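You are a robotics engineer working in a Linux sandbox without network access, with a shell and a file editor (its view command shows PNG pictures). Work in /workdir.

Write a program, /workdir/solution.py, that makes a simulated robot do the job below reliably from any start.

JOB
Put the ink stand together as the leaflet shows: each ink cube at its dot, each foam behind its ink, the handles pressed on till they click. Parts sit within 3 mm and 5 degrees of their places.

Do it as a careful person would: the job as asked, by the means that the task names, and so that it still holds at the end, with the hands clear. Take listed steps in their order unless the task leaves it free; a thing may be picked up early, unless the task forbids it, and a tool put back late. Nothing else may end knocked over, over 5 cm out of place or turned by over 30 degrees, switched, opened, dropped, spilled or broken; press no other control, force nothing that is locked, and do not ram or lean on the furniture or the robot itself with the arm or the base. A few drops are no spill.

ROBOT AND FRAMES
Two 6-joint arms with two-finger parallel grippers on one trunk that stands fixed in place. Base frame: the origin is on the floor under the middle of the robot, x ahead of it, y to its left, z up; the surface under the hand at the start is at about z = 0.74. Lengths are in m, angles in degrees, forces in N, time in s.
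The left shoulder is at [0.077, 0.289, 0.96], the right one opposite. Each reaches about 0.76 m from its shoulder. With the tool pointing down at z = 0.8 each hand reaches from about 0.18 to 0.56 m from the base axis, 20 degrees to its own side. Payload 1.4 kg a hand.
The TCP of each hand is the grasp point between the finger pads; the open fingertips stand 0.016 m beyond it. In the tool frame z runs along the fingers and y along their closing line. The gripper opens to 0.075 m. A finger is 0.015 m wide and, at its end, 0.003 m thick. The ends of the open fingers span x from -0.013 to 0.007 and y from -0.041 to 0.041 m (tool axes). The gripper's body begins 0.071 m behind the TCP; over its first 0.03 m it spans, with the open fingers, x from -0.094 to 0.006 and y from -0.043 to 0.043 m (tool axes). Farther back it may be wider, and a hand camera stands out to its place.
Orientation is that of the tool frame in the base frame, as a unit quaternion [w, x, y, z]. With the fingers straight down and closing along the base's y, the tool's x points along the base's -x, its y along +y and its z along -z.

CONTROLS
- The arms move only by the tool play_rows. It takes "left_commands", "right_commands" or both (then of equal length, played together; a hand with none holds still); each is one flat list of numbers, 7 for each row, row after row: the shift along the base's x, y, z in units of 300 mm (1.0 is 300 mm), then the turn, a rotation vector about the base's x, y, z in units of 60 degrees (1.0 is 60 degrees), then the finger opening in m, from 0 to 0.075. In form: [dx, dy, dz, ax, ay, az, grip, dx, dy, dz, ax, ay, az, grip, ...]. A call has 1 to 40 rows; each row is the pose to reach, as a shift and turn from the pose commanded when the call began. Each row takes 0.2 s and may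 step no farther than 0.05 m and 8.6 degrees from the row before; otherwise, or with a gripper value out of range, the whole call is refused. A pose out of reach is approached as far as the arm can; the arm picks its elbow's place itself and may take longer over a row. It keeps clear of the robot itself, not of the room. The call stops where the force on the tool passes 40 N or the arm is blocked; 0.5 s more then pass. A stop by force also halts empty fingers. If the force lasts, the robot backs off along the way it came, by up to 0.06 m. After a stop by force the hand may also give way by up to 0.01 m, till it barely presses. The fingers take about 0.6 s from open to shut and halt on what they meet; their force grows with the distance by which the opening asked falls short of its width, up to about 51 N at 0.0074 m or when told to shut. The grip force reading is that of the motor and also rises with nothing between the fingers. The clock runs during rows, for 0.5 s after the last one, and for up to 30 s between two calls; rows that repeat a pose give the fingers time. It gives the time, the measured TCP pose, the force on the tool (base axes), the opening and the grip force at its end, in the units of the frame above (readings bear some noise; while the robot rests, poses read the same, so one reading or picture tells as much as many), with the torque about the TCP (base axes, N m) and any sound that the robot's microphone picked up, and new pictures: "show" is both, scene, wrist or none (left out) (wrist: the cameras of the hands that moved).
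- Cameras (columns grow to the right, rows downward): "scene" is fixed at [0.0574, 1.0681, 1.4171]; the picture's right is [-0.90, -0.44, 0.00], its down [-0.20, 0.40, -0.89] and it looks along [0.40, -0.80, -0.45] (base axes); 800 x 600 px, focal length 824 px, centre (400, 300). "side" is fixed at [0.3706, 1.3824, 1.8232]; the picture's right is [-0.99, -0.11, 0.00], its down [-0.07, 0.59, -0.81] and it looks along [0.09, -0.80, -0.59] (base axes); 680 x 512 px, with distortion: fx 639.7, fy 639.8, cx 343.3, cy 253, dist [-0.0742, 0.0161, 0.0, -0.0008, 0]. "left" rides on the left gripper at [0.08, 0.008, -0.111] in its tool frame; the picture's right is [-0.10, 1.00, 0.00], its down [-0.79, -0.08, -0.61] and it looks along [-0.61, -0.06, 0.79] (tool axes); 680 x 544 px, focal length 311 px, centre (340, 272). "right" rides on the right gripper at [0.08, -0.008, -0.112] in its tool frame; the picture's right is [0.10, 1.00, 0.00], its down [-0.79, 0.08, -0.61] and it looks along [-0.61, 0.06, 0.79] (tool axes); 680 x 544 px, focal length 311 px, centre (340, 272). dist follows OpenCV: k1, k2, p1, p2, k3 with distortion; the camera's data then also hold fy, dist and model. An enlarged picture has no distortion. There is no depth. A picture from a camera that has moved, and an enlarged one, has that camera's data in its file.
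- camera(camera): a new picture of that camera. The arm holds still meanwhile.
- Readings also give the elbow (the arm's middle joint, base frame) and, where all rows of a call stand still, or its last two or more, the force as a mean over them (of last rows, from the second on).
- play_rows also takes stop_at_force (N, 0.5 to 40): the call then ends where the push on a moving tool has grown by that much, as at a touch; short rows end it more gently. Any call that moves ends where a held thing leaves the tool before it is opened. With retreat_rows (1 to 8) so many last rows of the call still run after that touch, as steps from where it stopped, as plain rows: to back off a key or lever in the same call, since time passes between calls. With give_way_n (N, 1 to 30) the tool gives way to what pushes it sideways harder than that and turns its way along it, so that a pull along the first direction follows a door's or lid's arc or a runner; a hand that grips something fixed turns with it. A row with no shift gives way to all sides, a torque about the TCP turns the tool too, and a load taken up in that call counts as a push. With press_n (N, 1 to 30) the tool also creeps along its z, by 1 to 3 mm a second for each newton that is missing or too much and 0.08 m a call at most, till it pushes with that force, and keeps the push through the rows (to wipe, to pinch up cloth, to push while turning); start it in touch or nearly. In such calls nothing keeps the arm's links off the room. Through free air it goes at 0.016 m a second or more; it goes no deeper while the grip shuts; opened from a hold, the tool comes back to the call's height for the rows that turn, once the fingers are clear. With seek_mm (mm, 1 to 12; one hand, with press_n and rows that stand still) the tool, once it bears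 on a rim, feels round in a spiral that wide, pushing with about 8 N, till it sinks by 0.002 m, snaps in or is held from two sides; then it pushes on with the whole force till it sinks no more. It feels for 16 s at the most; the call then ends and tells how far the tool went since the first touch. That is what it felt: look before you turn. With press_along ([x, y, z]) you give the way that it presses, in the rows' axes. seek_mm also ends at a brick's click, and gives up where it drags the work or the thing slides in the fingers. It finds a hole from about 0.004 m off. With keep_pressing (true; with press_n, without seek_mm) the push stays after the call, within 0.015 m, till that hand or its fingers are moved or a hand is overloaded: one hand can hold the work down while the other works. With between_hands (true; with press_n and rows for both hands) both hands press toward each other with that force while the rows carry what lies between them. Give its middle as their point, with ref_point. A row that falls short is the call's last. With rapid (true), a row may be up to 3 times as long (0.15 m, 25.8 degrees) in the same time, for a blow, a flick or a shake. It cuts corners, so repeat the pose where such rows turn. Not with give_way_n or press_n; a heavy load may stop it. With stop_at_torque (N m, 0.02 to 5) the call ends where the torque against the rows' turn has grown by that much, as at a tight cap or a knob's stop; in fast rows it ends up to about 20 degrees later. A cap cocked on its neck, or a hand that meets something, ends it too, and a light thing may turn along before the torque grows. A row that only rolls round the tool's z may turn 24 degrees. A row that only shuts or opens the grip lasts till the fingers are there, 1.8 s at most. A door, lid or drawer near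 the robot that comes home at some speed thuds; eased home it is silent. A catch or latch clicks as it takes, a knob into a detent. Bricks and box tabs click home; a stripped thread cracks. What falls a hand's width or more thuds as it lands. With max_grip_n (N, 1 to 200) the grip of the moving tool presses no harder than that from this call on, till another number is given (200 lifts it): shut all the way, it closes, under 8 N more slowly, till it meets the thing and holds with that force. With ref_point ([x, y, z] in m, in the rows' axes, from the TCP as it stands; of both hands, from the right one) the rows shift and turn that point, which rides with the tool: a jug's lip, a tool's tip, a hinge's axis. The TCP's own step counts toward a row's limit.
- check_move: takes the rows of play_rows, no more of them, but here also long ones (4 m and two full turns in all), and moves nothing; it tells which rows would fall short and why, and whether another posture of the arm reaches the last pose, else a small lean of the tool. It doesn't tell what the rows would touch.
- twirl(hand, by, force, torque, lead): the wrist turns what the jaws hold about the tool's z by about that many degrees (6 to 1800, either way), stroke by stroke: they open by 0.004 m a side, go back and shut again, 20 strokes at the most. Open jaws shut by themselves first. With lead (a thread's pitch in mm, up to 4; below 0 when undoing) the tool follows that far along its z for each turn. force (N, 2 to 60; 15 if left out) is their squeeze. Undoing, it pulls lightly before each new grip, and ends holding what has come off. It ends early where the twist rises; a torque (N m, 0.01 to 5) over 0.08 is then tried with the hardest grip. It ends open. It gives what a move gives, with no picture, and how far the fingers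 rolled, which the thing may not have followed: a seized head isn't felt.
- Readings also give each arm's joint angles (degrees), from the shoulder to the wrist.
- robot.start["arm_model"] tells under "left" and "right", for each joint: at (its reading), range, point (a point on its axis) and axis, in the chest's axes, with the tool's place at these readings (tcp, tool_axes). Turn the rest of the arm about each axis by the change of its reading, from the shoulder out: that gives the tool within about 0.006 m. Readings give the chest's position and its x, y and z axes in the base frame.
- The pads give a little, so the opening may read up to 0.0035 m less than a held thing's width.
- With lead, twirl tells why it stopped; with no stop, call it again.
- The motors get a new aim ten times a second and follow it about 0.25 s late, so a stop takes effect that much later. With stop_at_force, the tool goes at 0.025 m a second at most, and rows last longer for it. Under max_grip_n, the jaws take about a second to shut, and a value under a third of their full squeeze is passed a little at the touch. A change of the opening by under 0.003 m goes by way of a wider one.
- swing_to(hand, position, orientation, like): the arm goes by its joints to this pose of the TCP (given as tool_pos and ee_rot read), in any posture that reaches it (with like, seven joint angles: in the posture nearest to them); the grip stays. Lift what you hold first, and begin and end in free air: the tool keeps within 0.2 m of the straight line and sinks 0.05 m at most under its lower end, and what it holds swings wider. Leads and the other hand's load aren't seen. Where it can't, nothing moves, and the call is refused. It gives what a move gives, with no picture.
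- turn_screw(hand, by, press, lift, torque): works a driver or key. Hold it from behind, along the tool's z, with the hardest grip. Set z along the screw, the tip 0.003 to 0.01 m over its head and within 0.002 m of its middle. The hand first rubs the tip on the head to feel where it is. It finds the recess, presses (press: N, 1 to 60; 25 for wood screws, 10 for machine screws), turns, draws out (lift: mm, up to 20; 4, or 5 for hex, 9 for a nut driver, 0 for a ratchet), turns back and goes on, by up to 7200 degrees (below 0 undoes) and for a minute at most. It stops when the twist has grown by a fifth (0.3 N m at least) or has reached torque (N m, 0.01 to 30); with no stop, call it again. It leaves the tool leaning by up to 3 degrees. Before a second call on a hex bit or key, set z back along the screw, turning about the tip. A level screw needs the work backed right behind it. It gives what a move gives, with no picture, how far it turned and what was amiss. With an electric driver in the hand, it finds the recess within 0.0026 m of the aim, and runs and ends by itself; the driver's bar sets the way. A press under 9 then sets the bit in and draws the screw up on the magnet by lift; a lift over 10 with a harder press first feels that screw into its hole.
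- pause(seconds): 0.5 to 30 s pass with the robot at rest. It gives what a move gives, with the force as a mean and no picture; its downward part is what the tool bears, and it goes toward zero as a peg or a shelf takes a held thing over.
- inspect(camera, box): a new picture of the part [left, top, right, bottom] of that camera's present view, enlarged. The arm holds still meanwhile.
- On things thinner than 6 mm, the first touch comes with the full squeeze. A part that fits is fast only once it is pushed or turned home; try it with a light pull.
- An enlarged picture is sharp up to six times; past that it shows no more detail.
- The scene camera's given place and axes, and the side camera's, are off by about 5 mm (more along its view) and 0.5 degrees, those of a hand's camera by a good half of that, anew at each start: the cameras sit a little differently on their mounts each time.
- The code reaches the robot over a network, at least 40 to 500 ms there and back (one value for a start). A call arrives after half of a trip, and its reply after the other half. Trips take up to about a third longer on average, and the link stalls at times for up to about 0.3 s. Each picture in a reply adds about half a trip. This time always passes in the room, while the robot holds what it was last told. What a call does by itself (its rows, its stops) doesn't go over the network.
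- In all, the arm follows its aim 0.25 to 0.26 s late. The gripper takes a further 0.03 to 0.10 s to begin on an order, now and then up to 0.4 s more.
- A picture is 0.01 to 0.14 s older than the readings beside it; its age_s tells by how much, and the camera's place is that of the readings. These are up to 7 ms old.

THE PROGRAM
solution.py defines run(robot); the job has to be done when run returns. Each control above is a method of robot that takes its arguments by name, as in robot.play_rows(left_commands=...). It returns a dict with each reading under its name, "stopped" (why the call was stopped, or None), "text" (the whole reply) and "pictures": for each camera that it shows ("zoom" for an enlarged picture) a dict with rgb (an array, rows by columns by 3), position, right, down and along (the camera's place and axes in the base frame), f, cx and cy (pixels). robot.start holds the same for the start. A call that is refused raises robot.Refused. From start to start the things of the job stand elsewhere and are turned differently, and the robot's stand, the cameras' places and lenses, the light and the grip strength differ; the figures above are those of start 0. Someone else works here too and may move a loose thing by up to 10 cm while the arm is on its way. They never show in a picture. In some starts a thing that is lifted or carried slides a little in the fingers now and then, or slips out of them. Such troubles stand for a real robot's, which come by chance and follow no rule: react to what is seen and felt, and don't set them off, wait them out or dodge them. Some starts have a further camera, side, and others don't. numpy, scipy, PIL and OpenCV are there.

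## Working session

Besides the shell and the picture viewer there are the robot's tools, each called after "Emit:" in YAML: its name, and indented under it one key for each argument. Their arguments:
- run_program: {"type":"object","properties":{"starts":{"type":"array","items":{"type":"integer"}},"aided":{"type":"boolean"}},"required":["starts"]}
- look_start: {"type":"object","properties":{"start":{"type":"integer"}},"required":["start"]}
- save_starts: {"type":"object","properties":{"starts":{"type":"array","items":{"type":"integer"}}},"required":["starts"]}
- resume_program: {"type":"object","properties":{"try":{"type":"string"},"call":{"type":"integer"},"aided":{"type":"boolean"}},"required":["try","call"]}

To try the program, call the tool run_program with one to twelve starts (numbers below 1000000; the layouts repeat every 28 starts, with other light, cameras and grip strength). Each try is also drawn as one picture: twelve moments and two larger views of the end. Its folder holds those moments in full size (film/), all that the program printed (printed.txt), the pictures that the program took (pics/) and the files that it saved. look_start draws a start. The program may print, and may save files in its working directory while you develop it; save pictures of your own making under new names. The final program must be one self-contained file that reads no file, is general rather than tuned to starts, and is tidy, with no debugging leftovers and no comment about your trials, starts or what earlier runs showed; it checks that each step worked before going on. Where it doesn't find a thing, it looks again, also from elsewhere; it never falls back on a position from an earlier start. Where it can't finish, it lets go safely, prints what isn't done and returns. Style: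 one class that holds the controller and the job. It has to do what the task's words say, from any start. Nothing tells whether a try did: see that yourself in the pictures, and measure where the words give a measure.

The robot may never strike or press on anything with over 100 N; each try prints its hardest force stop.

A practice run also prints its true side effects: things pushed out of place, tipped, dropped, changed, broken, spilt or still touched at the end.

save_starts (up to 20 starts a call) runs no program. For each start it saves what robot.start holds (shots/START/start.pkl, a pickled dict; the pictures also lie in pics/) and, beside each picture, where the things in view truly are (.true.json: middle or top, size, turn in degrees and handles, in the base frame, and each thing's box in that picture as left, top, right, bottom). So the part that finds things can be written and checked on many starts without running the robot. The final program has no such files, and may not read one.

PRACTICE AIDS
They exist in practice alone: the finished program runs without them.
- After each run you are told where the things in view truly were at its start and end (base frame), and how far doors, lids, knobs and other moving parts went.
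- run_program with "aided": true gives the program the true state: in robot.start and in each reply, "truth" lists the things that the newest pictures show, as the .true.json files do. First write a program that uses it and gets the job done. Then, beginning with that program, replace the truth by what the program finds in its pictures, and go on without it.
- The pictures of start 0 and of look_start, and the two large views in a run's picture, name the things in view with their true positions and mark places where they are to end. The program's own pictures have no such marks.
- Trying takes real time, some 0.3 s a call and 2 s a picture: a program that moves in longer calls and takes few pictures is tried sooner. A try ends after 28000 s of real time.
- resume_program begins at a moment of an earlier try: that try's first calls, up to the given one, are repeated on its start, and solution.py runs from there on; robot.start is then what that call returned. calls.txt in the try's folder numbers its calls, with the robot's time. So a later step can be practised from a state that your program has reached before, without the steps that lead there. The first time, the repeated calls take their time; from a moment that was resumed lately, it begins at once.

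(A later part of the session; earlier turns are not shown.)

```bash
cd /workdir/dev; cat build.sh; wc -l geo.py fit.py model.py job.py probe.py; cat an.sh; ls ../runs | tail -5
```

```text
#!/bin/bash
cd /workdir/dev
python3 - "$@" <<'PY'
import sys,re
out=''
for f in ['geo.py','fit.py','model.py','job.py']+sys.argv[1:]:
    s=open(f).read()
    s=re.sub(r'^from (geo|fit|model|job) import \*\n+','',s)
    out+=('\n\n' if out else '')+s
open('../solution.py','w').write(out)
PY
python3 -m py_compile ../solution.py
  293 geo.py
  225 fit.py
  347 model.py
  915 job.py
   98 probe.py
 1878 total
#!/bin/bash
# anomalies
for r in "$@"; do echo "== $r"; grep -E "^ \* (BIG|DROP|search|TROUBLE|check|slid.*False|pressed.*False|end.*NOT)|STAGE|TEXT" $r/log.txt | grep -v "heard: snap" | awk '/PLAN/{print $1,$2,$3,$5,"STAGE";next}{print}' | cut -c1-${W:-120}; done
028_start117
028_start118
028_start119
028_start121
028_start122
```

```bash
cd /workdir/dev; sed -n 1,420p job.py
```

```text
from model import *


# ---------------------------------------------------------------- the job

ROW_UNITS = np.r_[[0.3] * 3, [np.radians(60)] * 3]
# How far a thing may have moved from one picture to the next.
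LEVEL = spread((0.6, 0.6, 0.01), (0.01, 0.01, 0.8))
ASKEW = spread(0.8, 1.5)
IN_HAND = spread((1.0, 0.4, 1.0), (0.7, 2.0, 0.7))
# What the model of an arm's errors leaves unexplained, and how far a free hand can trail its command.
MODEL_NOISE = spread(0.8, 0.15)
MOST_SAG = spread(7, 1.5)
# How near to its seat a part must be seen to count as placed.
SEATED = spread((2.4, 2.4, 2), (4, 4, 8))
# Points to look at, from the middle of the base (m).
VIEWPOINTS = [(0.03, -0.16), (0.03, 0.16), (0.08, -0.24), (0.05, 0.24), (-0.06, -0.22), (-0.06, 0.22),
              (-0.1, 0), (0.1, 0)]
# A camera judges distance least well, so further tries at a seat are shifted along its view (mm).
NUDGES = (0, 0, 1.5, -1.5, 0, 3, -3)
# How large a foam looks in the grip.
SQUASHED = 0.975
# What a stop, and a metre in a weak hold, add to the cost of a route; how often one part is tried.
STOP_COST = 2.5
WEAK_COST = 100
MOST_TRIES = 12


class Trouble(Exception):
    """A step has not worked out."""


class InkStandJob:
    """Drives the two arms and puts the ink stand together."""

    def __init__(self, robot):
        self.robot = robot
        self.state = dict(robot.start)
        self.arms = [self.make_arm(hand) for hand in ("right", "left")]
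        self.busy, self.in_work, self.clicks = self.arms[0], None, 0
        self.table, self.plinth = (body(kind, frame(TABLE * Z)) for kind in ("table", "plinth"))
        self.base = self.board = None
        self.fixtures, self.parts, self.dots = [], [], [None] * len(ROW)

    # ------------------------------------------------------------ where the hands are

    def make_arm(self, hand):
        arm = arm_geometry(self.state["arm_model"][hand], np.array(self.state["chest position"]))
        arm.hand, arm.held, arm.sightings, arm.sag, arm.calibrated = hand, None, [], np.zeros(6), False
        arm.aim, arm.grip = self.reading(arm), min(self.opening(arm), OPEN)
        arm.mount = inv(arm.aim) @ make_view(self.state["pictures"][hand]).told
        arm.causes, arm.doubt = np.zeros(24), np.eye(24)
        return arm

    def call(self, control, **arguments):
        try:
            reply = getattr(self.robot, control)(**arguments)
        except self.robot.Refused as refusal:
            raise Trouble(f"{control} was refused: {refusal}") from refusal
        self.state.update(reply)
        if re.search(r"heard:.*(snap|click)", reply["text"]):
            self.take_in_click()
        return reply

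    def reading(self, arm):
        pose = frame(self.state[f"{arm.hand}_tool_pos"])
        pose[:3, :3] = Rotation.from_quat(np.roll(self.state[f"{arm.hand}_ee_rot"], -1)).as_matrix()
        return pose

    def opening(self, arm):
        return self.state[f"{arm.hand}_opening"]

    def error_at(self, arm, read):
        """How far the tool truly lies from where it is read, as learnt from the pictures so far."""
        error = error_terms(arm, read) @ arm.causes
        if arm.sightings:
            last = arm.sightings[-1]
            error += (last.error - last.terms @ arm.causes) * np.exp(-(distance(read, last.read) / 0.1) ** 2)
        return error

    def doubt_at(self, arm, read):
        terms = error_terms(arm, read)
        return np.sqrt(np.diag(terms @ arm.doubt @ terms.T) + MODEL_NOISE ** 2)

    def learn(self, arm, read, tool, covariance):
        """Fit the causes of an arm's errors anew, with one more sighting of where it truly was."""
        arm.sightings = [s for s in arm.sightings if distance(s.read, read) > 0.02]
        arm.sightings.append(Record(read=read, error=gap(read, tool), terms=error_terms(arm, read),
                                    weight=1 / (np.diag(covariance) + MODEL_NOISE ** 2)))
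        arm.doubt = np.linalg.inv(np.eye(24) + sum(s.terms.T * s.weight @ s.terms for s in arm.sightings))
        arm.causes = arm.doubt @ sum(s.terms.T @ (s.weight * s.error) for s in arm.sightings)

    def true_for(self, arm, read):
        """The true tool pose that goes with a reading; read_for is the other way round."""
        return moved(read, self.error_at(arm, read))

    def read_for(self, arm, tool, rounds=3):
        read = tool
        for _ in range(rounds):
            read = moved(tool, -self.error_at(arm, read))
        return read

    def tool(self, arm):
        return self.true_for(arm, self.reading(arm))

    # ------------------------------------------------------------ moving

    def play(self, arm, aims, **options):
        """Send the arm through these commanded poses."""
        for first in range(0, len(aims), 40):
            chunk = aims[first:first + 40]
            rows = [np.r_[gap(arm.aim, aim) / ROW_UNITS, arm.grip] for aim in chunk]
            reply = self.call("play_rows", **{f"{arm.hand}_commands": np.ravel(rows).tolist()}, **options)
            arm.aim = chunk[-1]
            if reply["stopped"] or "out of reach" in reply["text"]:
                arm.aim = self.reading(arm)
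                raise Trouble(f"the {arm.hand} arm was stopped: {reply['stopped'] or 'out of reach'}")

    def set_grip(self, arm, opening, **options):
        arm.grip = float(np.clip(opening, 0, OPEN))
        self.play(arm, [arm.aim], **options)

    def note_sag(self, arm, share):
        """Learn how far the hand trails its command; more than MOST_SAG means that it rests on something."""
        arm.sag = np.clip(arm.sag + share * (gap(self.reading(arm), arm.aim) - arm.sag), -MOST_SAG, MOST_SAG)

    def reachable(self, arm, tool):
        return self.true_for(arm, within_reach(arm, self.read_for(arm, tool), 3.0))

    def move(self, arm, tool, pace=0.02):
        """Go straight to a pose that is near."""
        aim = moved(self.read_for(arm, tool), arm.sag)
        self.play(arm, straight(arm.aim, aim, pace) + [aim])

    def rise(self, arm, height):
        self.move(arm, self.reachable(arm, shifted(self.tool(arm), height * MM * Z)), 0.012)

    def come_down(self, arm, tool, points, tolerance, tries):
        """Lower the hand to a pose, again and again till the soft joints bring some points down true."""
        clicks = self.clicks
        for attempt in range(tries):
            aim = moved(self.read_for(arm, tool), arm.sag)
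            above = shifted(aim, 9 * MM * Z)
            self.play(arm, straight(arm.aim, above, 0.015) + straight(above, aim, 0.005) + [aim])
            self.note_sag(arm, 0.8 if attempt == 0 else 0.5)
            miss = (apply(tool, points) - apply(self.tool(arm), points)) * (1, 1, 0.3)
            if self.clicks > clicks or np.abs(miss).max() < tolerance * MM * (1 + 0.15 * attempt):
                return

    def push(self, arm, free, beyond):
        """Go down by so many mm, and then bear down by so many more without sliding off sideways."""
        low = shifted(arm.aim, -free * MM * Z)
        aim = moved(low, -beyond * MM * yielding(arm, low, arm.held.grasp[:3, 3]))
        self.play(arm, straight(arm.aim, low, 0.005) + straight(low, aim, 0.005) + [aim])

    def hand_solids(self, tool, opening, load=None):
        pieces = [*gripper(tool, opening), Record(shape=HAND_CAMERA, pose=tool)]
        return placed_solids(pieces + ([at_pose(load, tool @ load.grasp)] if load else []))

    def things(self, *left_out):
        """All that is known to be in the room."""
        return [item for item in self.fixtures + self.parts
                if not item.lost and all(item is not other for other in left_out)]

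    def obstacles(self, *left_out):
        return placed_solids([self.table, self.plinth, *self.things(*left_out)])

    def travel(self, arm, goal):
        """Go to a pose by the lowest way that clears everything."""
        obstacles, opening = self.obstacles(arm.held), max(arm.grip, self.opening(arm))

        def room(read):
            return clearance(self.hand_solids(self.true_for(arm, read), opening, arm.held), obstacles)

        start, end = arm.aim, moved(self.read_for(arm, goal), arm.sag)
        if posture(arm, end).margin < 0:
            raise Trouble(f"the {arm.hand} arm can't reach its goal")
        wanted = min(14 * MM, room(start) - 2 * MM, room(end) - 2 * MM)
        for height in min(start[2, 3], end[2, 3]) + np.arange(0, 0.24, 0.02):
            up, over = (within_reach(arm, shifted(pose, (height - pose[2, 3]) * Z)) if height > pose[2, 3] else pose
                        for pose in (start, end))
            across = swung(arm, up, over)
            if all(room(pose) > wanted for pose in across):
                break
        self.play(arm, straight(start, up) + across + straight(over, end, 0.02) + [end])
        self.note_sag(arm, 0.5)

    def park(self, arm):
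        aside = pointing((0.27, 1.1 * arm.foot[1], 0.95))
        if distance(arm.aim, aside) > 0.04:
            self.travel(arm, self.true_for(arm, aside))

    def turn_to(self, arm):
        """Let this arm work, with the other one out of its way."""
        for other in self.arms:
            if other is not arm:
                self.park(other)
        self.busy = arm

    # ------------------------------------------------------------ seeing

    def pictures(self, arm, spots=()):
        """The hand camera's picture, and an enlarged one of each spot (a point and a radius)."""
        views = [make_view(self.call("camera", camera=arm.hand)["pictures"][arm.hand])]
        camera, size = self.tool(arm) @ arm.mount, np.array(views[0].rgb.shape[1::-1])
        for point, radius in spots:
            half = size * np.clip(radius * views[0].f / np.linalg.norm(point - camera[:3, 3]) / size[1], 0.1, 0.3)
            centre = np.clip(project(views[0], camera, point), half, size - half)
            box = [int(round(value)) for value in (*(centre - half), *(centre + half))]
            views.append(make_view(self.call("inspect", camera=arm.hand, box=box)["pictures"]["zoom"]))
        return views

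    def calibrate(self, arm):
        """Find how the camera sits on the hand, from where the open fingers show."""
        views = self.pictures(arm, [(self.tool(arm)[:3, 3], 42 * MM)])
        fingers = [Record(**{**vars(finger), "rides": False}) for finger in gripper(np.eye(4), self.opening(arm))[:2]]
        shifts = np.array(list(itertools.product(np.arange(-15, 15.1, 1.2), repeat=3))) * MM
        score = sum(rate_shifts(views[0], arm.mount, finger, [], shifts, 3) for finger in fingers)
        fits = []
        for _ in range(4):
            shift = shifts[score.argmax()]
            score[np.linalg.norm(shifts - shift, axis=1) < 3 * MM] = 0
            loose = may_move(None, frame(arm.mount[:3, 3]), spread(6, 0.1), np.r_[-shift, 0, 0, 0])
            fits.append(fit(views, arm.mount, fingers, [], [loose], (8, 5, 5, 3, 2)))
        best = max(fits, key=lambda result: result.support.mean())
        if best.support.mean() > 0.66:
            arm.mount, arm.calibrated, arm.sightings = best.camera, True, []

    def find_camera(self, arm, view, things, hand):
        """Where the hand truly is, as a step from where it is thought to be; none if too little is in view."""
        tool, doubt = self.tool(arm), self.doubt_at(arm, self.reading(arm))
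        camera, axes = tool @ arm.mount, frame(tool[:3, 3])
        lines = visible_lines(camera, things, hand)
        if len(image_lines(view, camera, lines)[0]) < 30:
            return np.zeros(6)

        def refined(guess, reaches):
            loose = may_move(None, axes, doubt, gap(tool, guess @ inv(arm.mount)))
            result = fit([view], camera, things, hand, [loose], reaches)
            return np.sum(result.support * result.seen) / max(result.seen.sum(), 40), loose.step

        found = [refined(camera, (6, 4, 3, 2))]
        if found[0][0] < 0.7:
            swing = np.clip(3 * np.degrees(doubt[3:].max()), 2.4, 9.6)
            shifts = (-24, -12, 0, 12, 24) if doubt[:3].max() > 8 * MM else (-5, 0, 5)
            guesses = rough_cameras(view, camera, lines, swing, shifts, 4)
            found += [refined(guess, (8, 5, 3, 2)) for guess in guesses]
        support, step = max(found, key=lambda entry: entry[0])
        if support < 0.5:
            raise Trouble(f"the {arm.hand} camera doesn't show the stand")
        return step

    def reseat(self):
        """Draw what is seated back toward where it was put; only the base and the bar have room to wander."""
        for item in self.things():
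            if item.placed:
                home = place_of(item.seat) @ item.play
                item.pose = moved(home, 0.8 * (item.kind in ("base", "bar")) * gap(home, item.pose))

    def look(self, arm, spots=()):
        """Take a picture, and bring the places of the hand and of all in view up to date."""
        views = self.pictures(arm, spots)
        read, tool, load = self.reading(arm), self.tool(arm), arm.held
        self.reseat()

        def hand_at(pose):
            if load:
                load.pose = pose @ load.grasp
            return gripper(pose, self.opening(arm))

        # A loose bar fills so much of a picture that it would mislead if it had moved.
        unsure = [part for part in self.things() if part is load or part.kind == "bar" and not part.placed]
        step = self.find_camera(arm, views[0], self.things(*unsure), hand_at(tool) + unsure)
        sight = Record(views=views, camera=moved(tool, step) @ arm.mount, hand=hand_at(moved(tool, step)))
        self.follow_parts(arm, sight)
        hand, things = hand_at(tool), self.things()
        loose = [may_move(None, frame(tool[:3, 3]), self.doubt_at(arm, read), step)]
        for index, item in enumerate(things):
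            if item.doubt is not None:
                axes = tool @ frame(PAD) if item is load else frame(item.pose[:3, 3])
                loose.append(may_move(index, axes, item.doubt))
        result = fit(views, tool @ arm.mount, things, hand, loose, (3, 2, 2))
        tool = result.camera @ inv(arm.mount)
        self.learn(arm, read, tool, result.covariance[:6, :6])
        sight.camera, sight.hand = result.camera, hand_at(tool)
        for item, pose, seen, support in zip(things, result.poses, result.seen, result.support):
            item.seen, item.support, item.shown = seen, support, seen > 8 and support > 0.5
            if item.shown and item.doubt is not None:
                item.pose = unspun(item, pose)
        if load:
            load.grasp = inv(tool) @ load.pose
        return sight

    def follow_parts(self, arm, sight):
        """Search the picture for the loose parts that aren't where they were thought to be."""
        things, still = self.things(), may_move(None, sight.camera, spread(0.01, 0.01))
        check = fit(sight.views[:1], sight.camera, things, sight.hand, [still], (2,))
        for item, seen, support in zip(things, check.seen, check.support):
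            near = np.linalg.norm((item.pose - sight.camera)[:3, 3]) < 0.33
            if item is arm.held:
                self.follow_load(sight, item, sight.camera @ inv(arm.mount))
            elif item.kind in PARTS and not item.placed and near and seen > 12 and support < 0.6:
                self.follow_resting(sight, item, seen, support)

    def refits(self, sight, part, starts, seeds, shifts, deviation):
        """Fits of a part to the pictures: from some poses, and from the likeliest shifts of some seed poses."""
        others = sight.hand + self.things(part)
        guesses = likely_poses(sight.views[0], sight.camera, part, others, seeds, shifts, 3, 4)
        return [fit_body(sight.views, sight.camera, at_pose(part, pose), others, deviation)
                for pose in [*starts, *guesses]]

    def follow_load(self, sight, part, tool):
        """A held part can slide along the pads, most likely downward, and turn between them."""
        unmoved = fit_body(sight.views, sight.camera, part, sight.hand + self.things(part), spread(0.3, 0.5), (2,))
        if unmoved.firmness > 0.4:
            return
        pivot, down = tool @ frame(PAD), unit(tool[2, 1] * tool[:3, 1] - Z)
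        starts = [shifted(part.pose, drop * MM * down) for drop in np.arange(0, 13, 2)]
        seeds = [pivot @ frame(pitch=pitch) @ inv(pivot) @ part.pose for pitch in range(-32, 33, 4)]
        shifts = grid(tool[:3, 0], tool[:3, 2], 14 * MM, MM)

        def worth(result):
            slide = gap(pivot, unspun(part, result.pose) @ inv(part.pose) @ pivot)
            slide[2] *= 0.3 if slide[2] < 0 else 1
            return 40 * result.support + 10 * result.firmness - np.sum((slide / spread(2.5, 5)) ** 2)

        best = max(self.refits(sight, part, starts, seeds, shifts, spread(1.2, 2.5)), key=worth)
        if best.support > 0.55 and best.firmness > unmoved.firmness:
            part.pose = unspun(part, best.pose)
            part.grasp = inv(tool) @ part.pose

    def follow_resting(self, sight, part, seen, support):
        """A resting part can be pushed; one that has just left the hand can also lie askew."""
        seeds, shifts = [swivelled(part, yaw=yaw) for yaw in (-8, 0, 8)], grid(X, Y, 12 * MM, MM)
        fits = self.refits(sight, part, [part.pose], seeds, shifts, spread((3, 3, 0.01), (0.01, 0.01, 5)))
        best, doubt = max(fits, key=lambda result: result.merit), part.doubt
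        if best.support < 0.6 and part.unsettled:
            seeds = [shifted(swivelled(part, pitch=pitch, roll=roll), lift * MM * Z)
                     for lift in (2, 6) for pitch in (-14, 0, 14) for roll in (-14, 0, 14)]
            fits = self.refits(sight, part, [part.pose], seeds, shifts, spread(3, 6))
            askew = max(fits, key=lambda result: result.merit)
            if askew.support > best.support + 0.15:
                best, doubt = askew, ASKEW
        if best.support > max(0.55, support + 0.1) and best.merit > merit_of(support, seen) + 3:
            part.pose, part.doubt = unspun(part, best.pose), doubt
        elif support < 0.35 and seen > 20:
            part.lost, part.shown = True, False
            self.find_again(part, self.lying_level(sight, part.kind, PARTS[part.kind].rests[:1], [part.pose]))

    def floor_under(self, point, solids):
        """The height of the topmost of some level solids at a place."""
        return max([TABLE] + [piece.high[2] for piece in solids
                              if np.all(piece.normals @ (*point[:2], piece.high[2] - 2 * MM) + piece.levels < 0)])

    def floors(self, part=None):
        """The solids on which a part can lie."""
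        return placed_solids([item for item in self.things(part) if item.kind in ("board", "base", "stops", "bar")])

    def colour_of(self, sight, item):
        others = [*sight.hand, *self.things(item), body(item.kind, item.pose, -MM)]
        return colour_at(sight.views[0], sight.camera, apply(item.pose, PARTS[item.kind].skin), others)

    def confirmed(self, sight, kind, guesses, doubt=LEVEL, least=0.68):
        """The parts of a kind that show at guessed poses and aren't known yet, the surest first."""
        others, found, kept = sight.hand + self.things(), [], []
        freedom = spread((5, 5, 0.01), (0.01, 0.01, 8)) if doubt is LEVEL else spread(8, 12)
        for pose in guesses:
            result = pull_in(sight.views, sight.camera, body(kind, pose), others, freedom)
            item = body(kind, result.pose)
            item.colour, item.merit, item.doubt = self.colour_of(sight, item), result.merit, doubt
            coloured = item.colour is not None and is_inky(item.colour) == (kind in INKED)
            if result.support > least and result.seen > 12 and coloured:
                found.append(item)
        for item in sorted(found, key=lambda entry: -entry.merit):
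            known = [other for other in self.things() if other.kind in PARTS and other.kind != "bar"] + kept
            if clearance(placed_solids([item]), placed_solids(known)) > -3 * MM:
                kept.append(item)
        return kept

    def guesses(self, sight, kind, ways, centre, radius):
        """The likeliest poses in a picture for a part that lies in one of some ways, near a place."""
        view, floors, found = sight.views[0], self.floors(), []
        cells = np.r_[centre[:2], BASE_TOP] + grid(X, Y, radius, 0.05)
        pixels = project(view, sight.camera, cells)
        near = np.linalg.norm(cells - sight.camera[:3, 3], axis=1) < 0.45
        cells = cells[near & np.all((pixels > -20) & (pixels < np.array(view.rgb.shape[1::-1]) + 20), 1)]
        for way in ways:
            yaws = yaw_of(self.board.pose) + yaws_for(kind, way, 5 if kind == "bar" else 15)
            seeds = [frame((x, y, self.floor_under((x, y), floors)), yaw) @ way
                     for x, y, _ in cells if 0.2 < x < 0.78 for yaw in yaws]
            found += likely_poses(view, sight.camera, body(kind, way), sight.hand, seeds,
                                  grid(X, Y, 26 * MM, 2 * MM), 3, 18 if len(ways) < 4 else 4)
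        return found

    def landings(self, sight, kind, guesses):
        """Guessed poses, moved along the line of sight on to each floor that could bear them."""
        floors, landed = [*placed_solids([self.table]), *self.floors()], []
        for pose, height in itertools.product(guesses, {round(piece.high[2], 4) for piece in floors}):
            item = body(kind, pose)
            way = middle_of(item) - sight.camera[:3, 3]
            pose = shifted(pose, way * (height - lowest_of(item)) / min(way[2], -0.01))
            if -4 * MM < clearance(placed_solids([body(kind, pose)]), floors) < 0.1 * MM:
                landed.append(pose)
        return landed

    def lying_level(self, sight, kind, ways, known=()):
        """The parts of a kind that rest on a floor in one of some ways, anywhere in view."""
        guesses = self.guesses(sight, kind, ways, self.board.pose[:3, 3], 0.5)
        return self.confirmed(sight, kind, [*known, *self.landings(sight, kind, [*known, *guesses])])

    def lying_askew(self, sight, kind, centre):
        """The parts of a kind that lean on something near a place."""
        shares = {"pitch": 1, "roll": 0.35 if kind == "bar" else 1}
        tips = [{}] + [{axis: angle * share} for axis, share in shares.items() for angle in (-36, -18, 18, 36)]
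        ways = [resting(kind, frame(**tip) @ rest) for rest in PARTS[kind].rests for tip in tips]
        return self.confirmed(sight, kind, self.guesses(sight, kind, ways, centre, 0.05), ASKEW, 0.72)

    def find_again(self, part, found):
        """Take the first of some finds that has its colour to be a lost part."""
        for item in found:
```

```bash
cd /workdir/dev; sed -n 420,915p job.py
```

```text
        for item in found:
            if part.kind not in INKED or abs(hue_of(item.colour) - hue_of(part.colour)) < 22:
                part.pose, part.doubt, part.lost, part.shown = item.pose, item.doubt, False, True
                return

    def look_from_afar(self, point, reach, arm=None, spots=()):
        """Look at a point from so far off, with the fingers open and out of the way."""
        arm = arm or min(self.arms, key=lambda candidate: np.linalg.norm(candidate.foot - point))
        self.turn_to(arm)
        back = frame(-reach * frame(pitch=-16)[:3, 2] - arm.mount[:3, 3])
        options = [pointing(point, 0, lean) @ back for lean in range(14, 50, 3)]
        arm.grip = OPEN
        self.travel(arm, max(options, key=lambda tool: min(posture(arm, self.read_for(arm, tool)).margin, 8)))
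        if not arm.calibrated:
            self.calibrate(arm)
        return self.look(arm, spots)

    def search_for(self, part):
        """Look for a part where it was last seen, then from elsewhere."""
        last = np.r_[middle_of(part)[:2], BASE_TOP]
        elsewhere = sorted((apply(self.board.pose, (x, y, 0)) for x, y in VIEWPOINTS),
                           key=lambda point: np.linalg.norm(point - last))
        seats = [place_of(other.seat) for other in self.of_kind(part.kind) if other.seat]
        rests = PARTS[part.kind].rests
        for number, point in enumerate([last, *elsewhere]):
            with suppress(Trouble):
                sight = self.look_from_afar(point, 0.25, spots=[(last, 70 * MM)])
                part.lost = not part.shown
                if part.lost:
                    self.find_again(part, self.lying_level(sight, part.kind, rests, [part.pose, *seats]))
                if part.lost and number < 3:
                    self.find_again(part, self.lying_askew(sight, part.kind, last))
                if not part.lost:
                    return
        part.tries += 3
        raise Trouble(f"the {part.kind} wasn't found")

    # ------------------------------------------------------------ finding the kit

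    def add(self, item, doubt):
        """Begin to keep track of a thing; doubt is how far it may move between pictures."""
        item.doubt, item.lost, item.shown, item.unsettled = doubt, False, True, False
        item.placed, item.seat, item.play, item.grasp = False, None, np.eye(4), np.eye(4)
        item.tries, item.tried = 0, []
        (self.parts if item.kind in PARTS else self.fixtures).append(item)
        return item

    def of_kind(self, kind):
        return [part for part in self.parts if part.kind == kind]

    def find_stand(self):
        """Find the base on its board, in the fixed camera's picture or else in a hand's."""
        kit = Record(shape=joined(SHAPES["base"], SHAPES["board"]), blind=0, rides=False)
        seeds = [frame((x, y, BASE_TOP), yaw) for x in (0.42, 0.58) for y in (-0.24, -0.08, 0.08, 0.24)
                 for yaw in range(-36, 37, 4)]
        hands = [piece for arm in self.arms for piece in gripper(self.reading(arm), self.opening(arm))]
        for camera in ("scene", "scene", "right", "left"):
            view = make_view(self.call("camera", camera=camera)["pictures"][camera])
            others = [] if camera == "scene" else hands
            for pose in likely_poses(view, view.told, kit, others, seeds, grid(X, Y, 0.08, 0.006), 5, 4, 160):
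                result = fit_body([view], view.told, at_pose(kit, pose), others,
                                  spread((20, 20, 5), (0.7, 0.7, 4)), (8, 5, 3, 2))
                if result.support > 0.6:
                    return frame((*result.pose[:2, 3], BASE_TOP), yaw_of(result.pose))
        raise Trouble("the base wasn't found")

    def take_stock(self, sight, anywhere):
        """Note the parts and the dots that a picture shows; parts with a holder are sought there first."""
        for kind, count in COUNTS.items():
            homes = [self.board.pose @ frame(np.array(home) * MM) for home in HOMES.get(kind, [])]
            found = self.confirmed(sight, kind, homes, least=0.4)
            if (anywhere or not homes) and not found and len(self.of_kind(kind)) < count:
                found = self.lying_level(sight, kind, PARTS[kind].rests[:1])
            for item in found[:count - len(self.of_kind(kind))]:
                self.add(item, LEVEL)
        for index, y in enumerate(ROW):
            points = apply(self.base.pose, rings((3, 0), centre=(DOT_X, y, 0)))
            colour = colour_at(sight.views[0], sight.camera, points, sight.hand)
            if is_inky(colour):
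                self.dots[index] = hue_of(colour)

    def survey(self):
        """Look from place after place till the stand, its dots and all parts are found."""
        pose = self.find_stand()
        self.board = self.add(body("board", pose, -2 * MM), None)
        self.base = self.add(body("base", pose), spread((0.5, 0.5, 0.01), (0.01, 0.01, 0.2)))
        self.base.placed, self.base.seat = True, seat_on(self.board, (0, 0, 0), 0)
        self.add(body("stops", pose, 0), None)
        for number, (x, y) in enumerate(VIEWPOINTS):
            with suppress(Trouble):
                again = number >= len(self.arms)
                sight = self.look_from_afar(apply(pose, (x, y, 0)), 0.27 if again else 0.32, self.arms[int(y > 0)])
                self.take_stock(sight, again)
            complete = len(self.parts) == sum(COUNTS.values()) and None not in self.dots
            if complete and all(arm.calibrated for arm in self.arms):
                return
        if not complete:
            raise Trouble("not all parts and dots were found")

    def by_colour(self, kind):
        """The parts of a kind in the order of the dots that they belong to."""
        parts = sorted(self.of_kind(kind), key=lambda part: hue_of(part.colour))
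        return [parts[rank] for rank in np.argsort(np.argsort(self.dots))]

    def assign_seats(self):
        """Give the parts their seats, and put them in the order of the work."""
        cubes, foams, bar = self.by_colour("cube"), self.by_colour("foam"), self.of_kind("bar")[0]
        uprights, handles = (sorted(self.of_kind(kind), key=lambda part: part.pose[1, 3])
                             for kind in ("upright", "handle"))
        for y, cube, foam in zip(ROW, cubes, foams):
            cube.seat = seat_on(self.base, (POCKET_X, y, 0), POCKET_DEPTH)
            foam.seat = seat_on(bar, (0, y, BAR_HEIGHT), WELL_DEPTH)
        for y, upright in zip(SIDES, uprights):
            upright.seat = seat_on(self.base, (SLOT_X, y, 0), TENON)
        bar.seat = seat_on(self.base, (SLOT_X, 0, SHOULDER), TENON)
        self.parts = [*cubes, *uprights, bar, *foams[::-1], *handles[::-1]]

    # ------------------------------------------------------------ planning

    def effort(self, arm, tool):
        """What it costs the arm to work at a pose; infinite where it can't."""
        lean = 180 - tilt_of(tool)
        if lean > 62 or tool[1, 1] < -0.3 or posture(arm, tool).margin < -12:
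            return np.inf
        read = self.read_for(arm, tool, 1)
        margin = min(posture(arm, shifted(read, lift * Z)).margin for lift in (0, 0.025))
        if margin < 2:
            return np.inf
        return max(0, 12 - margin) ** 2 / 50 + max(0, lean - 40) ** 2 / 25 + 0.3 * tool[0, 1] ** 2

    def bad_luck(self, part, arm, tool):
        """A hold that has been tried on a part before is less likely to work."""
        return sum(other is arm and distance(tool, tried) < 0.02 for other, tried in part.tried) ** 2 / 2

    def crowding(self, tool, opening, obstacles):
        """What it costs that the hand, opened by so many mm, has little room; infinite if it has none."""
        room = clearance(self.hand_solids(tool, opening * MM), obstacles, 6 * MM)
        return np.inf if room < 0.5 * MM else (6 * MM - room) / (3 * MM)

    def holds(self, part, pose):
        """Tool poses that take hold of a part at a pose, each with its width and its cost.

        A far bar can be had only at a slant or by an end; such a hold is weak, and good for a short way only.
        """
        facts, floors, bar = PARTS[part.kind], self.floors(part), part.kind == "bar"
        for turn, spot in itertools.product(facts.alike, facts.grips):
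            closing, point = (pose @ turn @ spot.pose)[:3, 1::2].T
            if abs(closing[2]) > 0.72 or closing[1] < -0.3 or point[2] < apply(pose, facts.middle)[2] - 9 * MM:
                continue
            yaw, slope = np.degrees([np.arctan2(-closing[0], closing[1]), np.arcsin(closing[2])])
            lowest = max(point[2] - 6 * MM, self.floor_under(point, floors) + 3 * MM)
            bite = (point[2] - lowest) / MM + BAR_HEIGHT
            rolls = [roll for roll in range(-12, 13, 3) if bite - spot.width * np.radians(abs(roll)) > 3]
            for lean, roll in itertools.product(range(-40, 56, 5), rolls if bar else [0]):
                tool = frame(yaw=yaw, roll=slope + roll) @ pointing((0, 0, 0), 0, lean)
                position = np.r_[(point - apply(tool, PAD))[:2], lowest - fingertips(tool, spot.width)[:, 2].min()]
                strains = np.array([lean / (15 if bar or lean < 0 else 25), roll / 4, slope / 20, spot.offset / 60])
                yield Record(tool=shifted(tool, position), width=spot.width, cost=spot.cost + strains @ strains,
                             weak=bar and (abs(roll) > 3 or abs(lean) > 25 or abs(spot.offset) > 60))

    def picks(self, part, pose):
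        """The holds that a hand can reach and has room for, the easiest first."""
        around, picks = self.obstacles(part), []
        for hold, arm in itertools.product(self.holds(part, pose), self.arms):
            cost = hold.cost + self.effort(arm, hold.tool) + self.bad_luck(part, arm, hold.tool)
            if cost < np.inf:
                extra, opening = min((self.crowding(hold.tool, hold.width + 2 * room, around) + (9 - room) / 4,
                                      hold.width + 2 * room) for room in (9, 4))
                picks.append(Record(**{**vars(hold), "cost": cost + extra}, arm=arm, opening=opening * MM))
        return sorted(picks, key=lambda pick: pick.cost)

    def plan(self, part, pose, picks, seat):
        """The easiest way for one hand to take a part from a pose to a seat."""
        around, beside = self.obstacles(part), placed_solids(self.things(part, seat.on, *self.fixtures))
        best = Record(cost=np.inf)
        for pick, turn in itertools.product(picks, PARTS[part.kind].alike):
            if pick.cost >= best.cost:
                break
            grasp = inv(pick.tool) @ pose @ turn
            end = placing(part, seat, grasp)
            twist = np.linalg.norm(gap(pick.tool, end)[3:]) / np.pi
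            cost = pick.cost + WEAK_COST * pick.weak * distance(pick.tool, end) + 3 * twist ** 4
            cost += self.effort(pick.arm, end)
            if cost < best.cost:
                cost += self.crowding(end, pick.width + 12, beside)
            if cost < best.cost and self.crowding(shifted(end, 5 * MM * Z), pick.width + 12, around) < np.inf:
                best = Record(**{**vars(pick), "cost": cost}, seat=seat, pose=pose @ turn, grasp=grasp)
        return best

    def stages(self, part, tipped):
        """Free places on the table that both hands reach; a tipped part may also be laid down there."""
        rests = PARTS[part.kind].rests
        ways = [frame(yaw=yaw) @ rest for rest in rests for yaw in yaws_for(part.kind, rest, 45)]
        obstacles = placed_solids(self.things(part))
        if part.kind == "bar" and all(upright.placed for upright in self.of_kind("upright")):
            yield seat_on(self.board, PERCH, 0)
        for way, depths in itertools.product(ways, [(0.35,), (0.31,)]) if tipped else [(ways[0], (0.35, 0.31))]:
            places = [frame((x, y, TABLE), yaw_of(self.board.pose)) @ way
                      for x in depths for y in (0, 0.07, -0.07, 0.14, -0.14)]
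            rooms = [clearance(placed_solids([at_pose(part, place)]), obstacles) for place in places]
            if max(rooms) > 5 * MM:
                yield Record(on=self.board, offset=inv(self.board.pose) @ places[np.argmax(rooms)], sink=0)

    def route(self, part):
        """The first carry on the easiest way to a part's seat, by stops on the table if need be.

        A part that lies askew can't be gripped exactly enough to go straight to its seat.
        """
        ends = [part.seat, *self.stages(part, tilt_of(part.pose) > 45)]
        goal, *stops = (Record(end=end, cost=np.inf) for end in ends)
        here, pose = Record(cost=0, first=None), part.pose
        while here is not goal:
            picks = self.picks(part, pose)
            for there in [goal] * bool(here.first or part.doubt is not ASKEW) + stops:
                toll = here.cost + STOP_COST * (there is not goal)
                if toll < min(there.cost, goal.cost):
                    plan = self.plan(part, pose, picks, there.end)
                    if toll + plan.cost < there.cost:
                        there.cost, there.first = toll + plan.cost, here.first or plan
            here = min([goal, *stops], key=lambda stop: stop.cost)
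            if here.cost == np.inf:
                part.lost, part.shown = True, False
                raise Trouble(f"no hand can take the {part.kind} where it lies")
            stops, pose = [stop for stop in stops if stop is not here], place_of(here.end)
        return goal.first

    # ------------------------------------------------------------ handling

    def holds_load(self, arm):
        return arm.held and 0.4 * arm.held.width * MM < self.opening(arm) < (arm.held.width + 5) * MM

    def take(self, part, plan):
        """Pick a part up as planned, and see how it sits in the hand."""
        arm, part.pose = plan.arm, plan.pose
        self.turn_to(arm)
        arm.grip = min(plan.opening, OPEN)

        def hold(height):
            return shifted(part.pose @ inv(plan.grasp), height * MM * Z)

        def look_at_it(spots=()):
            part.shown = False
            with suppress(Trouble):
                self.look(arm, spots)
            part.lost = not part.shown
            if part.lost or np.any(np.abs(gap(plan.pose, part.pose)) > spread(8, 15)):
                raise Trouble(f"the {part.kind} isn't where it was")

        part.tried.append((arm, hold(0)))
        depth = depth_of(part, hold(0))
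        self.travel(arm, self.reachable(arm, hold(depth + 18)))
        look_at_it([(middle_of(part), 45 * MM)])
        self.move(arm, self.reachable(arm, hold(depth + 6)))
        self.move(arm, hold(9))
        look_at_it()
        self.come_down(arm, hold(0), PAD, 1.2, 3)
        self.set_grip(arm, 0, max_grip_n=PARTS[part.kind].squeeze)
        self.play(arm, [arm.aim] * 2)
        part.grasp = inv(self.tool(arm)) @ part.pose
        part.grasp[1, 3] = plan.grasp[1, 3]
        arm.held, part.rides, part.width = part, True, plan.width
        if part.kind == "foam":
            part.scale, part.shape, part.doubt = SQUASHED, foam_shape(SQUASHED), spread((5, 1, 5), 2)
            self.look_at_load(arm)
        part.doubt = spread((1.0, 0.7, 1.0), (4 if part.kind == "bar" else 1.5, 2.0, 2.0))
        self.rise(arm, 28)
        arm.sag = np.zeros(6)
        self.note_sag(arm, 0.7 if part.kind == "bar" else 0.3)
        self.look_at_load(arm)

    def look_at_load(self, arm, seat=None):
        """Check that the hand holds its part, and look closely at the part or at its seat."""
        part = arm.held
        if not self.holds_load(arm):
            raise Trouble(f"the {part.kind} isn't in the hand")
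        former = part.grasp
        self.look(arm, self.spots_on(part, seat) if seat else
                  [(apply(self.tool(arm) @ former, PARTS[part.kind].middle), 45 * MM)])
        if not part.shown:
            raise Trouble(f"the {part.kind} doesn't show in the hand")
        part.doubt = IN_HAND
        if part.kind == "foam":
            self.allow_for_squash(part, arm.mount[:3, 3], former)

    def spots_on(self, part, seat):
        return [(foot + (seat.sink + 10) * MM * Z, 48 * MM) for foot in apply(place_of(seat), PARTS[part.kind].feet)]

    def allow_for_squash(self, foam, eye, former):
        """A gripped foam looks smaller, which must not be taken for its having moved away from the eye."""
        tool = foam.pose @ inv(foam.grasp)
        now, before = (tool[:3, :3] @ (apply(grasp, PARTS["foam"].middle) - eye) for grasp in (foam.grasp, former))
        scale = np.clip(foam.scale * (before[:2] @ now[:2]) / (now[:2] @ now[:2]), 0.93, 1.01)
        foam.pose = shifted(foam.pose, (scale / foam.scale - 1) * now)
        foam.grasp, foam.scale, foam.shape = inv(tool) @ foam.pose, scale, foam_shape(scale)

    def over(self, arm, seat, height):
        """The tool pose that holds its load so many mm over the mouth of a seat."""
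        return shifted(placing(arm.held, seat, arm.held.grasp), (seat.sink + height) * MM * Z)

    def left_to_go(self, part, nudge=0):
        """How far aside of its seat and how far above it a part was last seen, in mm."""
        feet = PARTS[part.kind].feet
        off = (apply(part.pose, feet) - apply(place_of(part.seat), feet) - nudge) / MM
        return np.linalg.norm(off[:, :2], axis=1).max(), off[:, 2].max()

    def has_entered(self, part):
        """Whether a held part is in its seat; the fingers keep a foam from going far into its well."""
        aside, above = self.left_to_go(part)
        return part.kind != "handle" and (above < part.seat.sink - 2.5 and aside < 4
                                          or part.kind == "foam" and above < 6 and aside < 1.3)

    def slide_in(self, arm, nudge):
        """Lower a part into its hole, and push on if it sticks halfway."""
        part, seat = arm.held, arm.held.seat
        self.come_down(arm, shifted(self.over(arm, seat, 2.5), nudge), apply(part.grasp, PARTS[part.kind].feet), 0.6, 6)
        self.push(arm, seat.sink + 2.5, 3)
        self.look_at_load(arm, seat)
        if 5 < self.left_to_go(part)[1] < seat.sink - 2:
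            self.push(arm, 0, 7)
            self.look_at_load(arm, seat)

    def press_on(self, arm, nudge):
        """Set a handle on the middle of its foam and press till it clicks."""
        part = arm.held
        for allowed in (1.2, 1.4, 1.7):
            self.come_down(arm, shifted(self.over(arm, part.seat, 4.5), nudge), part.grasp[:3, 3], 0.6, 5)
            self.look_at_load(arm, part.seat)
            aside, above = self.left_to_go(part, nudge)
            if part.kind != "handle" or aside < allowed:
                break
        for free in (max(above, 0), 0, 0):
            if part.kind == "handle" and aside < allowed:
                self.push(arm, free, 4)
        self.look_at_load(arm, part.seat)

    def take_in_click(self):
        """The handle in hand has clicked on a foam: from now on the two are one part."""
        handle, self.clicks = self.in_work, self.clicks + 1
        if handle and handle.kind == "handle" and self.of_kind("foam"):
            pose = self.tool(self.busy) @ handle.grasp if handle is self.busy.held else handle.pose
            foam = min(self.of_kind("foam"), key=lambda part: np.linalg.norm(middle_of(part) - pose[:3, 3]))
            self.parts = [part for part in self.parts if part is not foam]
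            handle.kind, handle.shape, handle.seat, handle.colour = "dauber", SHAPES["dauber"], foam.seat, foam.colour
            handle.pose, handle.grasp = (each @ frame(-FOAM_HEIGHT * MM * Z) for each in (pose, handle.grasp))

    def insert(self, arm):
        """Bring what the hand holds into its seat, and let go of it there."""
        part = arm.held
        self.travel(arm, self.reachable(arm, self.over(arm, part.seat, 16)))
        self.look_at_load(arm, part.seat)
        for size in NUDGES:
            self.move(arm, self.over(arm, part.seat, 7), 0.01)
            self.look_at_load(arm, part.seat)
            nudge = size * MM * unit((part.pose - self.tool(arm) @ arm.mount)[:3, 3] * (1, 1, 0))
            if not self.has_entered(part):
                (self.press_on if part.kind == "handle" else self.slide_in)(arm, nudge)
            if self.has_entered(part):
                return self.let_go(arm, part.seat)
        raise Trouble(f"the {part.kind} didn't go into its place")

    def set_down(self, arm, stage):
        """Stand what the hand holds on a stage and let go of it; the bar goes round the base, to stay low."""
        goal = self.reachable(arm, self.over(arm, stage, 14))
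        if arm.held.kind == "bar" and place_of(stage)[2, 3] > BOARD_TOP:
            self.travel(arm, self.reachable(arm, shifted(self.tool(arm), gap(self.tool(arm), goal)[1] * Y)))
        self.travel(arm, goal)
        with suppress(Trouble):
            self.look_at_load(arm, stage)
        self.come_down(arm, self.over(arm, stage, 3), PAD, 2, 1)
        self.push(arm, 3, 3)
        self.let_go(arm, stage)

    def drop_load(self, arm, pose):
        """Take the hand's part to be no longer held, but at a pose."""
        part, arm.held, arm.sag = arm.held, None, np.zeros(6)
        part.pose, part.shape, part.doubt = pose, SHAPES[part.kind], LEVEL
        part.rides, part.unsettled, part.shown = False, True, False

    def let_go(self, arm, seat):
        """Ease off, open the fingers, draw back and see where the part has come to rest."""
        part, pose = arm.held, place_of(seat)
        if not seat.sink:
            pose[:2, 3] = (self.tool(arm) @ part.grasp)[:2, 3]
        self.drop_load(arm, pose)
        self.play(arm, straight(arm.aim, self.reading(arm), 0.01))
        self.set_grip(arm, (part.width + 14) * MM, max_grip_n=200)
        self.rise(arm, depth_of(part, self.tool(arm)) + 14)
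        self.look(arm, self.spots_on(part, seat))

    def recover(self):
        """Free the hand after some trouble: what it still holds goes on the table."""
        arm, part = self.busy, self.busy.held
        for _ in range(3):
            with suppress(Trouble):
                self.play(arm, [arm.aim] * 4)
                if not self.holds_load(arm):
                    break
                self.rise(arm, 25)
                return self.set_down(arm, self.easiest_stage(arm))
        if arm.held:
            self.drop_load(arm, self.tool(arm) @ part.grasp)
            part.pose[2, 3] += self.floor_under(middle_of(part), self.floors(part)) - lowest_of(part)
            part.lost = True
        with suppress(Trouble):
            self.set_grip(arm, max(arm.grip, self.opening(arm) + 12 * MM), max_grip_n=200)
            self.rise(arm, 40)

    def easiest_stage(self, arm):
        """Where on the table the hand can best put down what it holds."""
        part, obstacles = arm.held, self.obstacles(arm.held)

        def cost(stage):
            tool = self.over(arm, stage, 5)
            return self.effort(arm, tool) + self.crowding(tool, part.width + 12, obstacles)

        stages = [Record(on=stage.on, offset=stage.offset @ turn, sink=0)
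                  for stage in self.stages(part, True) for turn in PARTS[part.kind].alike]
        if not stages:
            raise Trouble(f"the table has no room for the {part.kind}")
        return min(stages, key=cost)

    # ------------------------------------------------------------ the steps

    def note_if_seated(self, part):
        """Count a part as placed if it was seen in its seat."""
        for turn in PARTS[part.kind].alike if part.shown and part.kind != "handle" else []:
            if np.all(np.abs(gap(place_of(part.seat), part.pose @ turn)) < SEATED):
                part.pose, part.placed, part.unsettled, part.doubt = part.pose @ turn, True, False, LEVEL
                part.play = inv(place_of(part.seat)) @ part.pose
                return

    def note_missing(self):
        """Parts that the last picture should have shown in their seats, and didn't, must be seen to again."""
        topped = any(part.placed and part.shown and part.kind in ("bar", "foam", "dauber") for part in self.parts)
        for part in self.parts:
            if part.placed and part.seen > 20 and part.support < 0.4 and not (topped and part.kind in HOMES):
                part.placed, part.unsettled = False, True

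    def advance(self, part):
        """Carry a part to its seat, or one stop nearer to it."""
        if part.kind == "handle":
            part.seat = seat_on(self.of_kind("foam")[0], (0, 0, FOAM_HEIGHT), 0)
        if part.lost or part.unsettled and not part.shown:
            self.search_for(part)
            self.look(self.busy, [(middle_of(part), 45 * MM)])
            self.note_missing()
        self.note_if_seated(part)
        if part.placed:
            return
        plan = self.route(part)
        self.take(part, plan)
        if plan.seat is part.seat:
            self.insert(plan.arm)
        else:
            self.set_down(plan.arm, plan.seat)
        self.note_if_seated(part)

    def assemble(self):
        """Work through the leaflet's steps; a part that keeps failing waits for the others of its step."""
        steps = list(PARTS)
        while waiting := [part for part in self.parts if not part.placed]:
            part = self.in_work = min(waiting, key=lambda item: (steps.index(item.kind), item.tries // 4))
            if part.tries >= MOST_TRIES:
                raise Trouble(f"the {part.kind} couldn't be put in its place")
            part.tries += 1
            try:
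                self.advance(part)
            except Trouble as trouble:
                print(f"Trying again: {trouble}.")
                self.recover()

    def check_stand(self):
        """Look the whole stand over, and tell whether all is still in place."""
        with suppress(Trouble):
            self.look_from_afar(apply(self.base.pose, (0, 0, 0.04)), 0.24, self.busy)
            self.note_missing()
        return all(part.placed for part in self.parts)

    def run(self):
        try:
            self.survey()
            self.assign_seats()
            self.assemble()
            if not self.check_stand():
                self.assemble()
            print("The ink stand is together.")
        except Trouble as trouble:
            left = [part.kind for part in self.parts if not part.placed]
            print(f"Not finished: {trouble}. Not in place: {', '.join(left) or 'all parts'}.")
        for arm in sorted(self.arms, key=lambda candidate: candidate is not self.busy):
            with suppress(Trouble):
                self.park(arm)


def run(robot):
    InkStandJob(robot).run()
```

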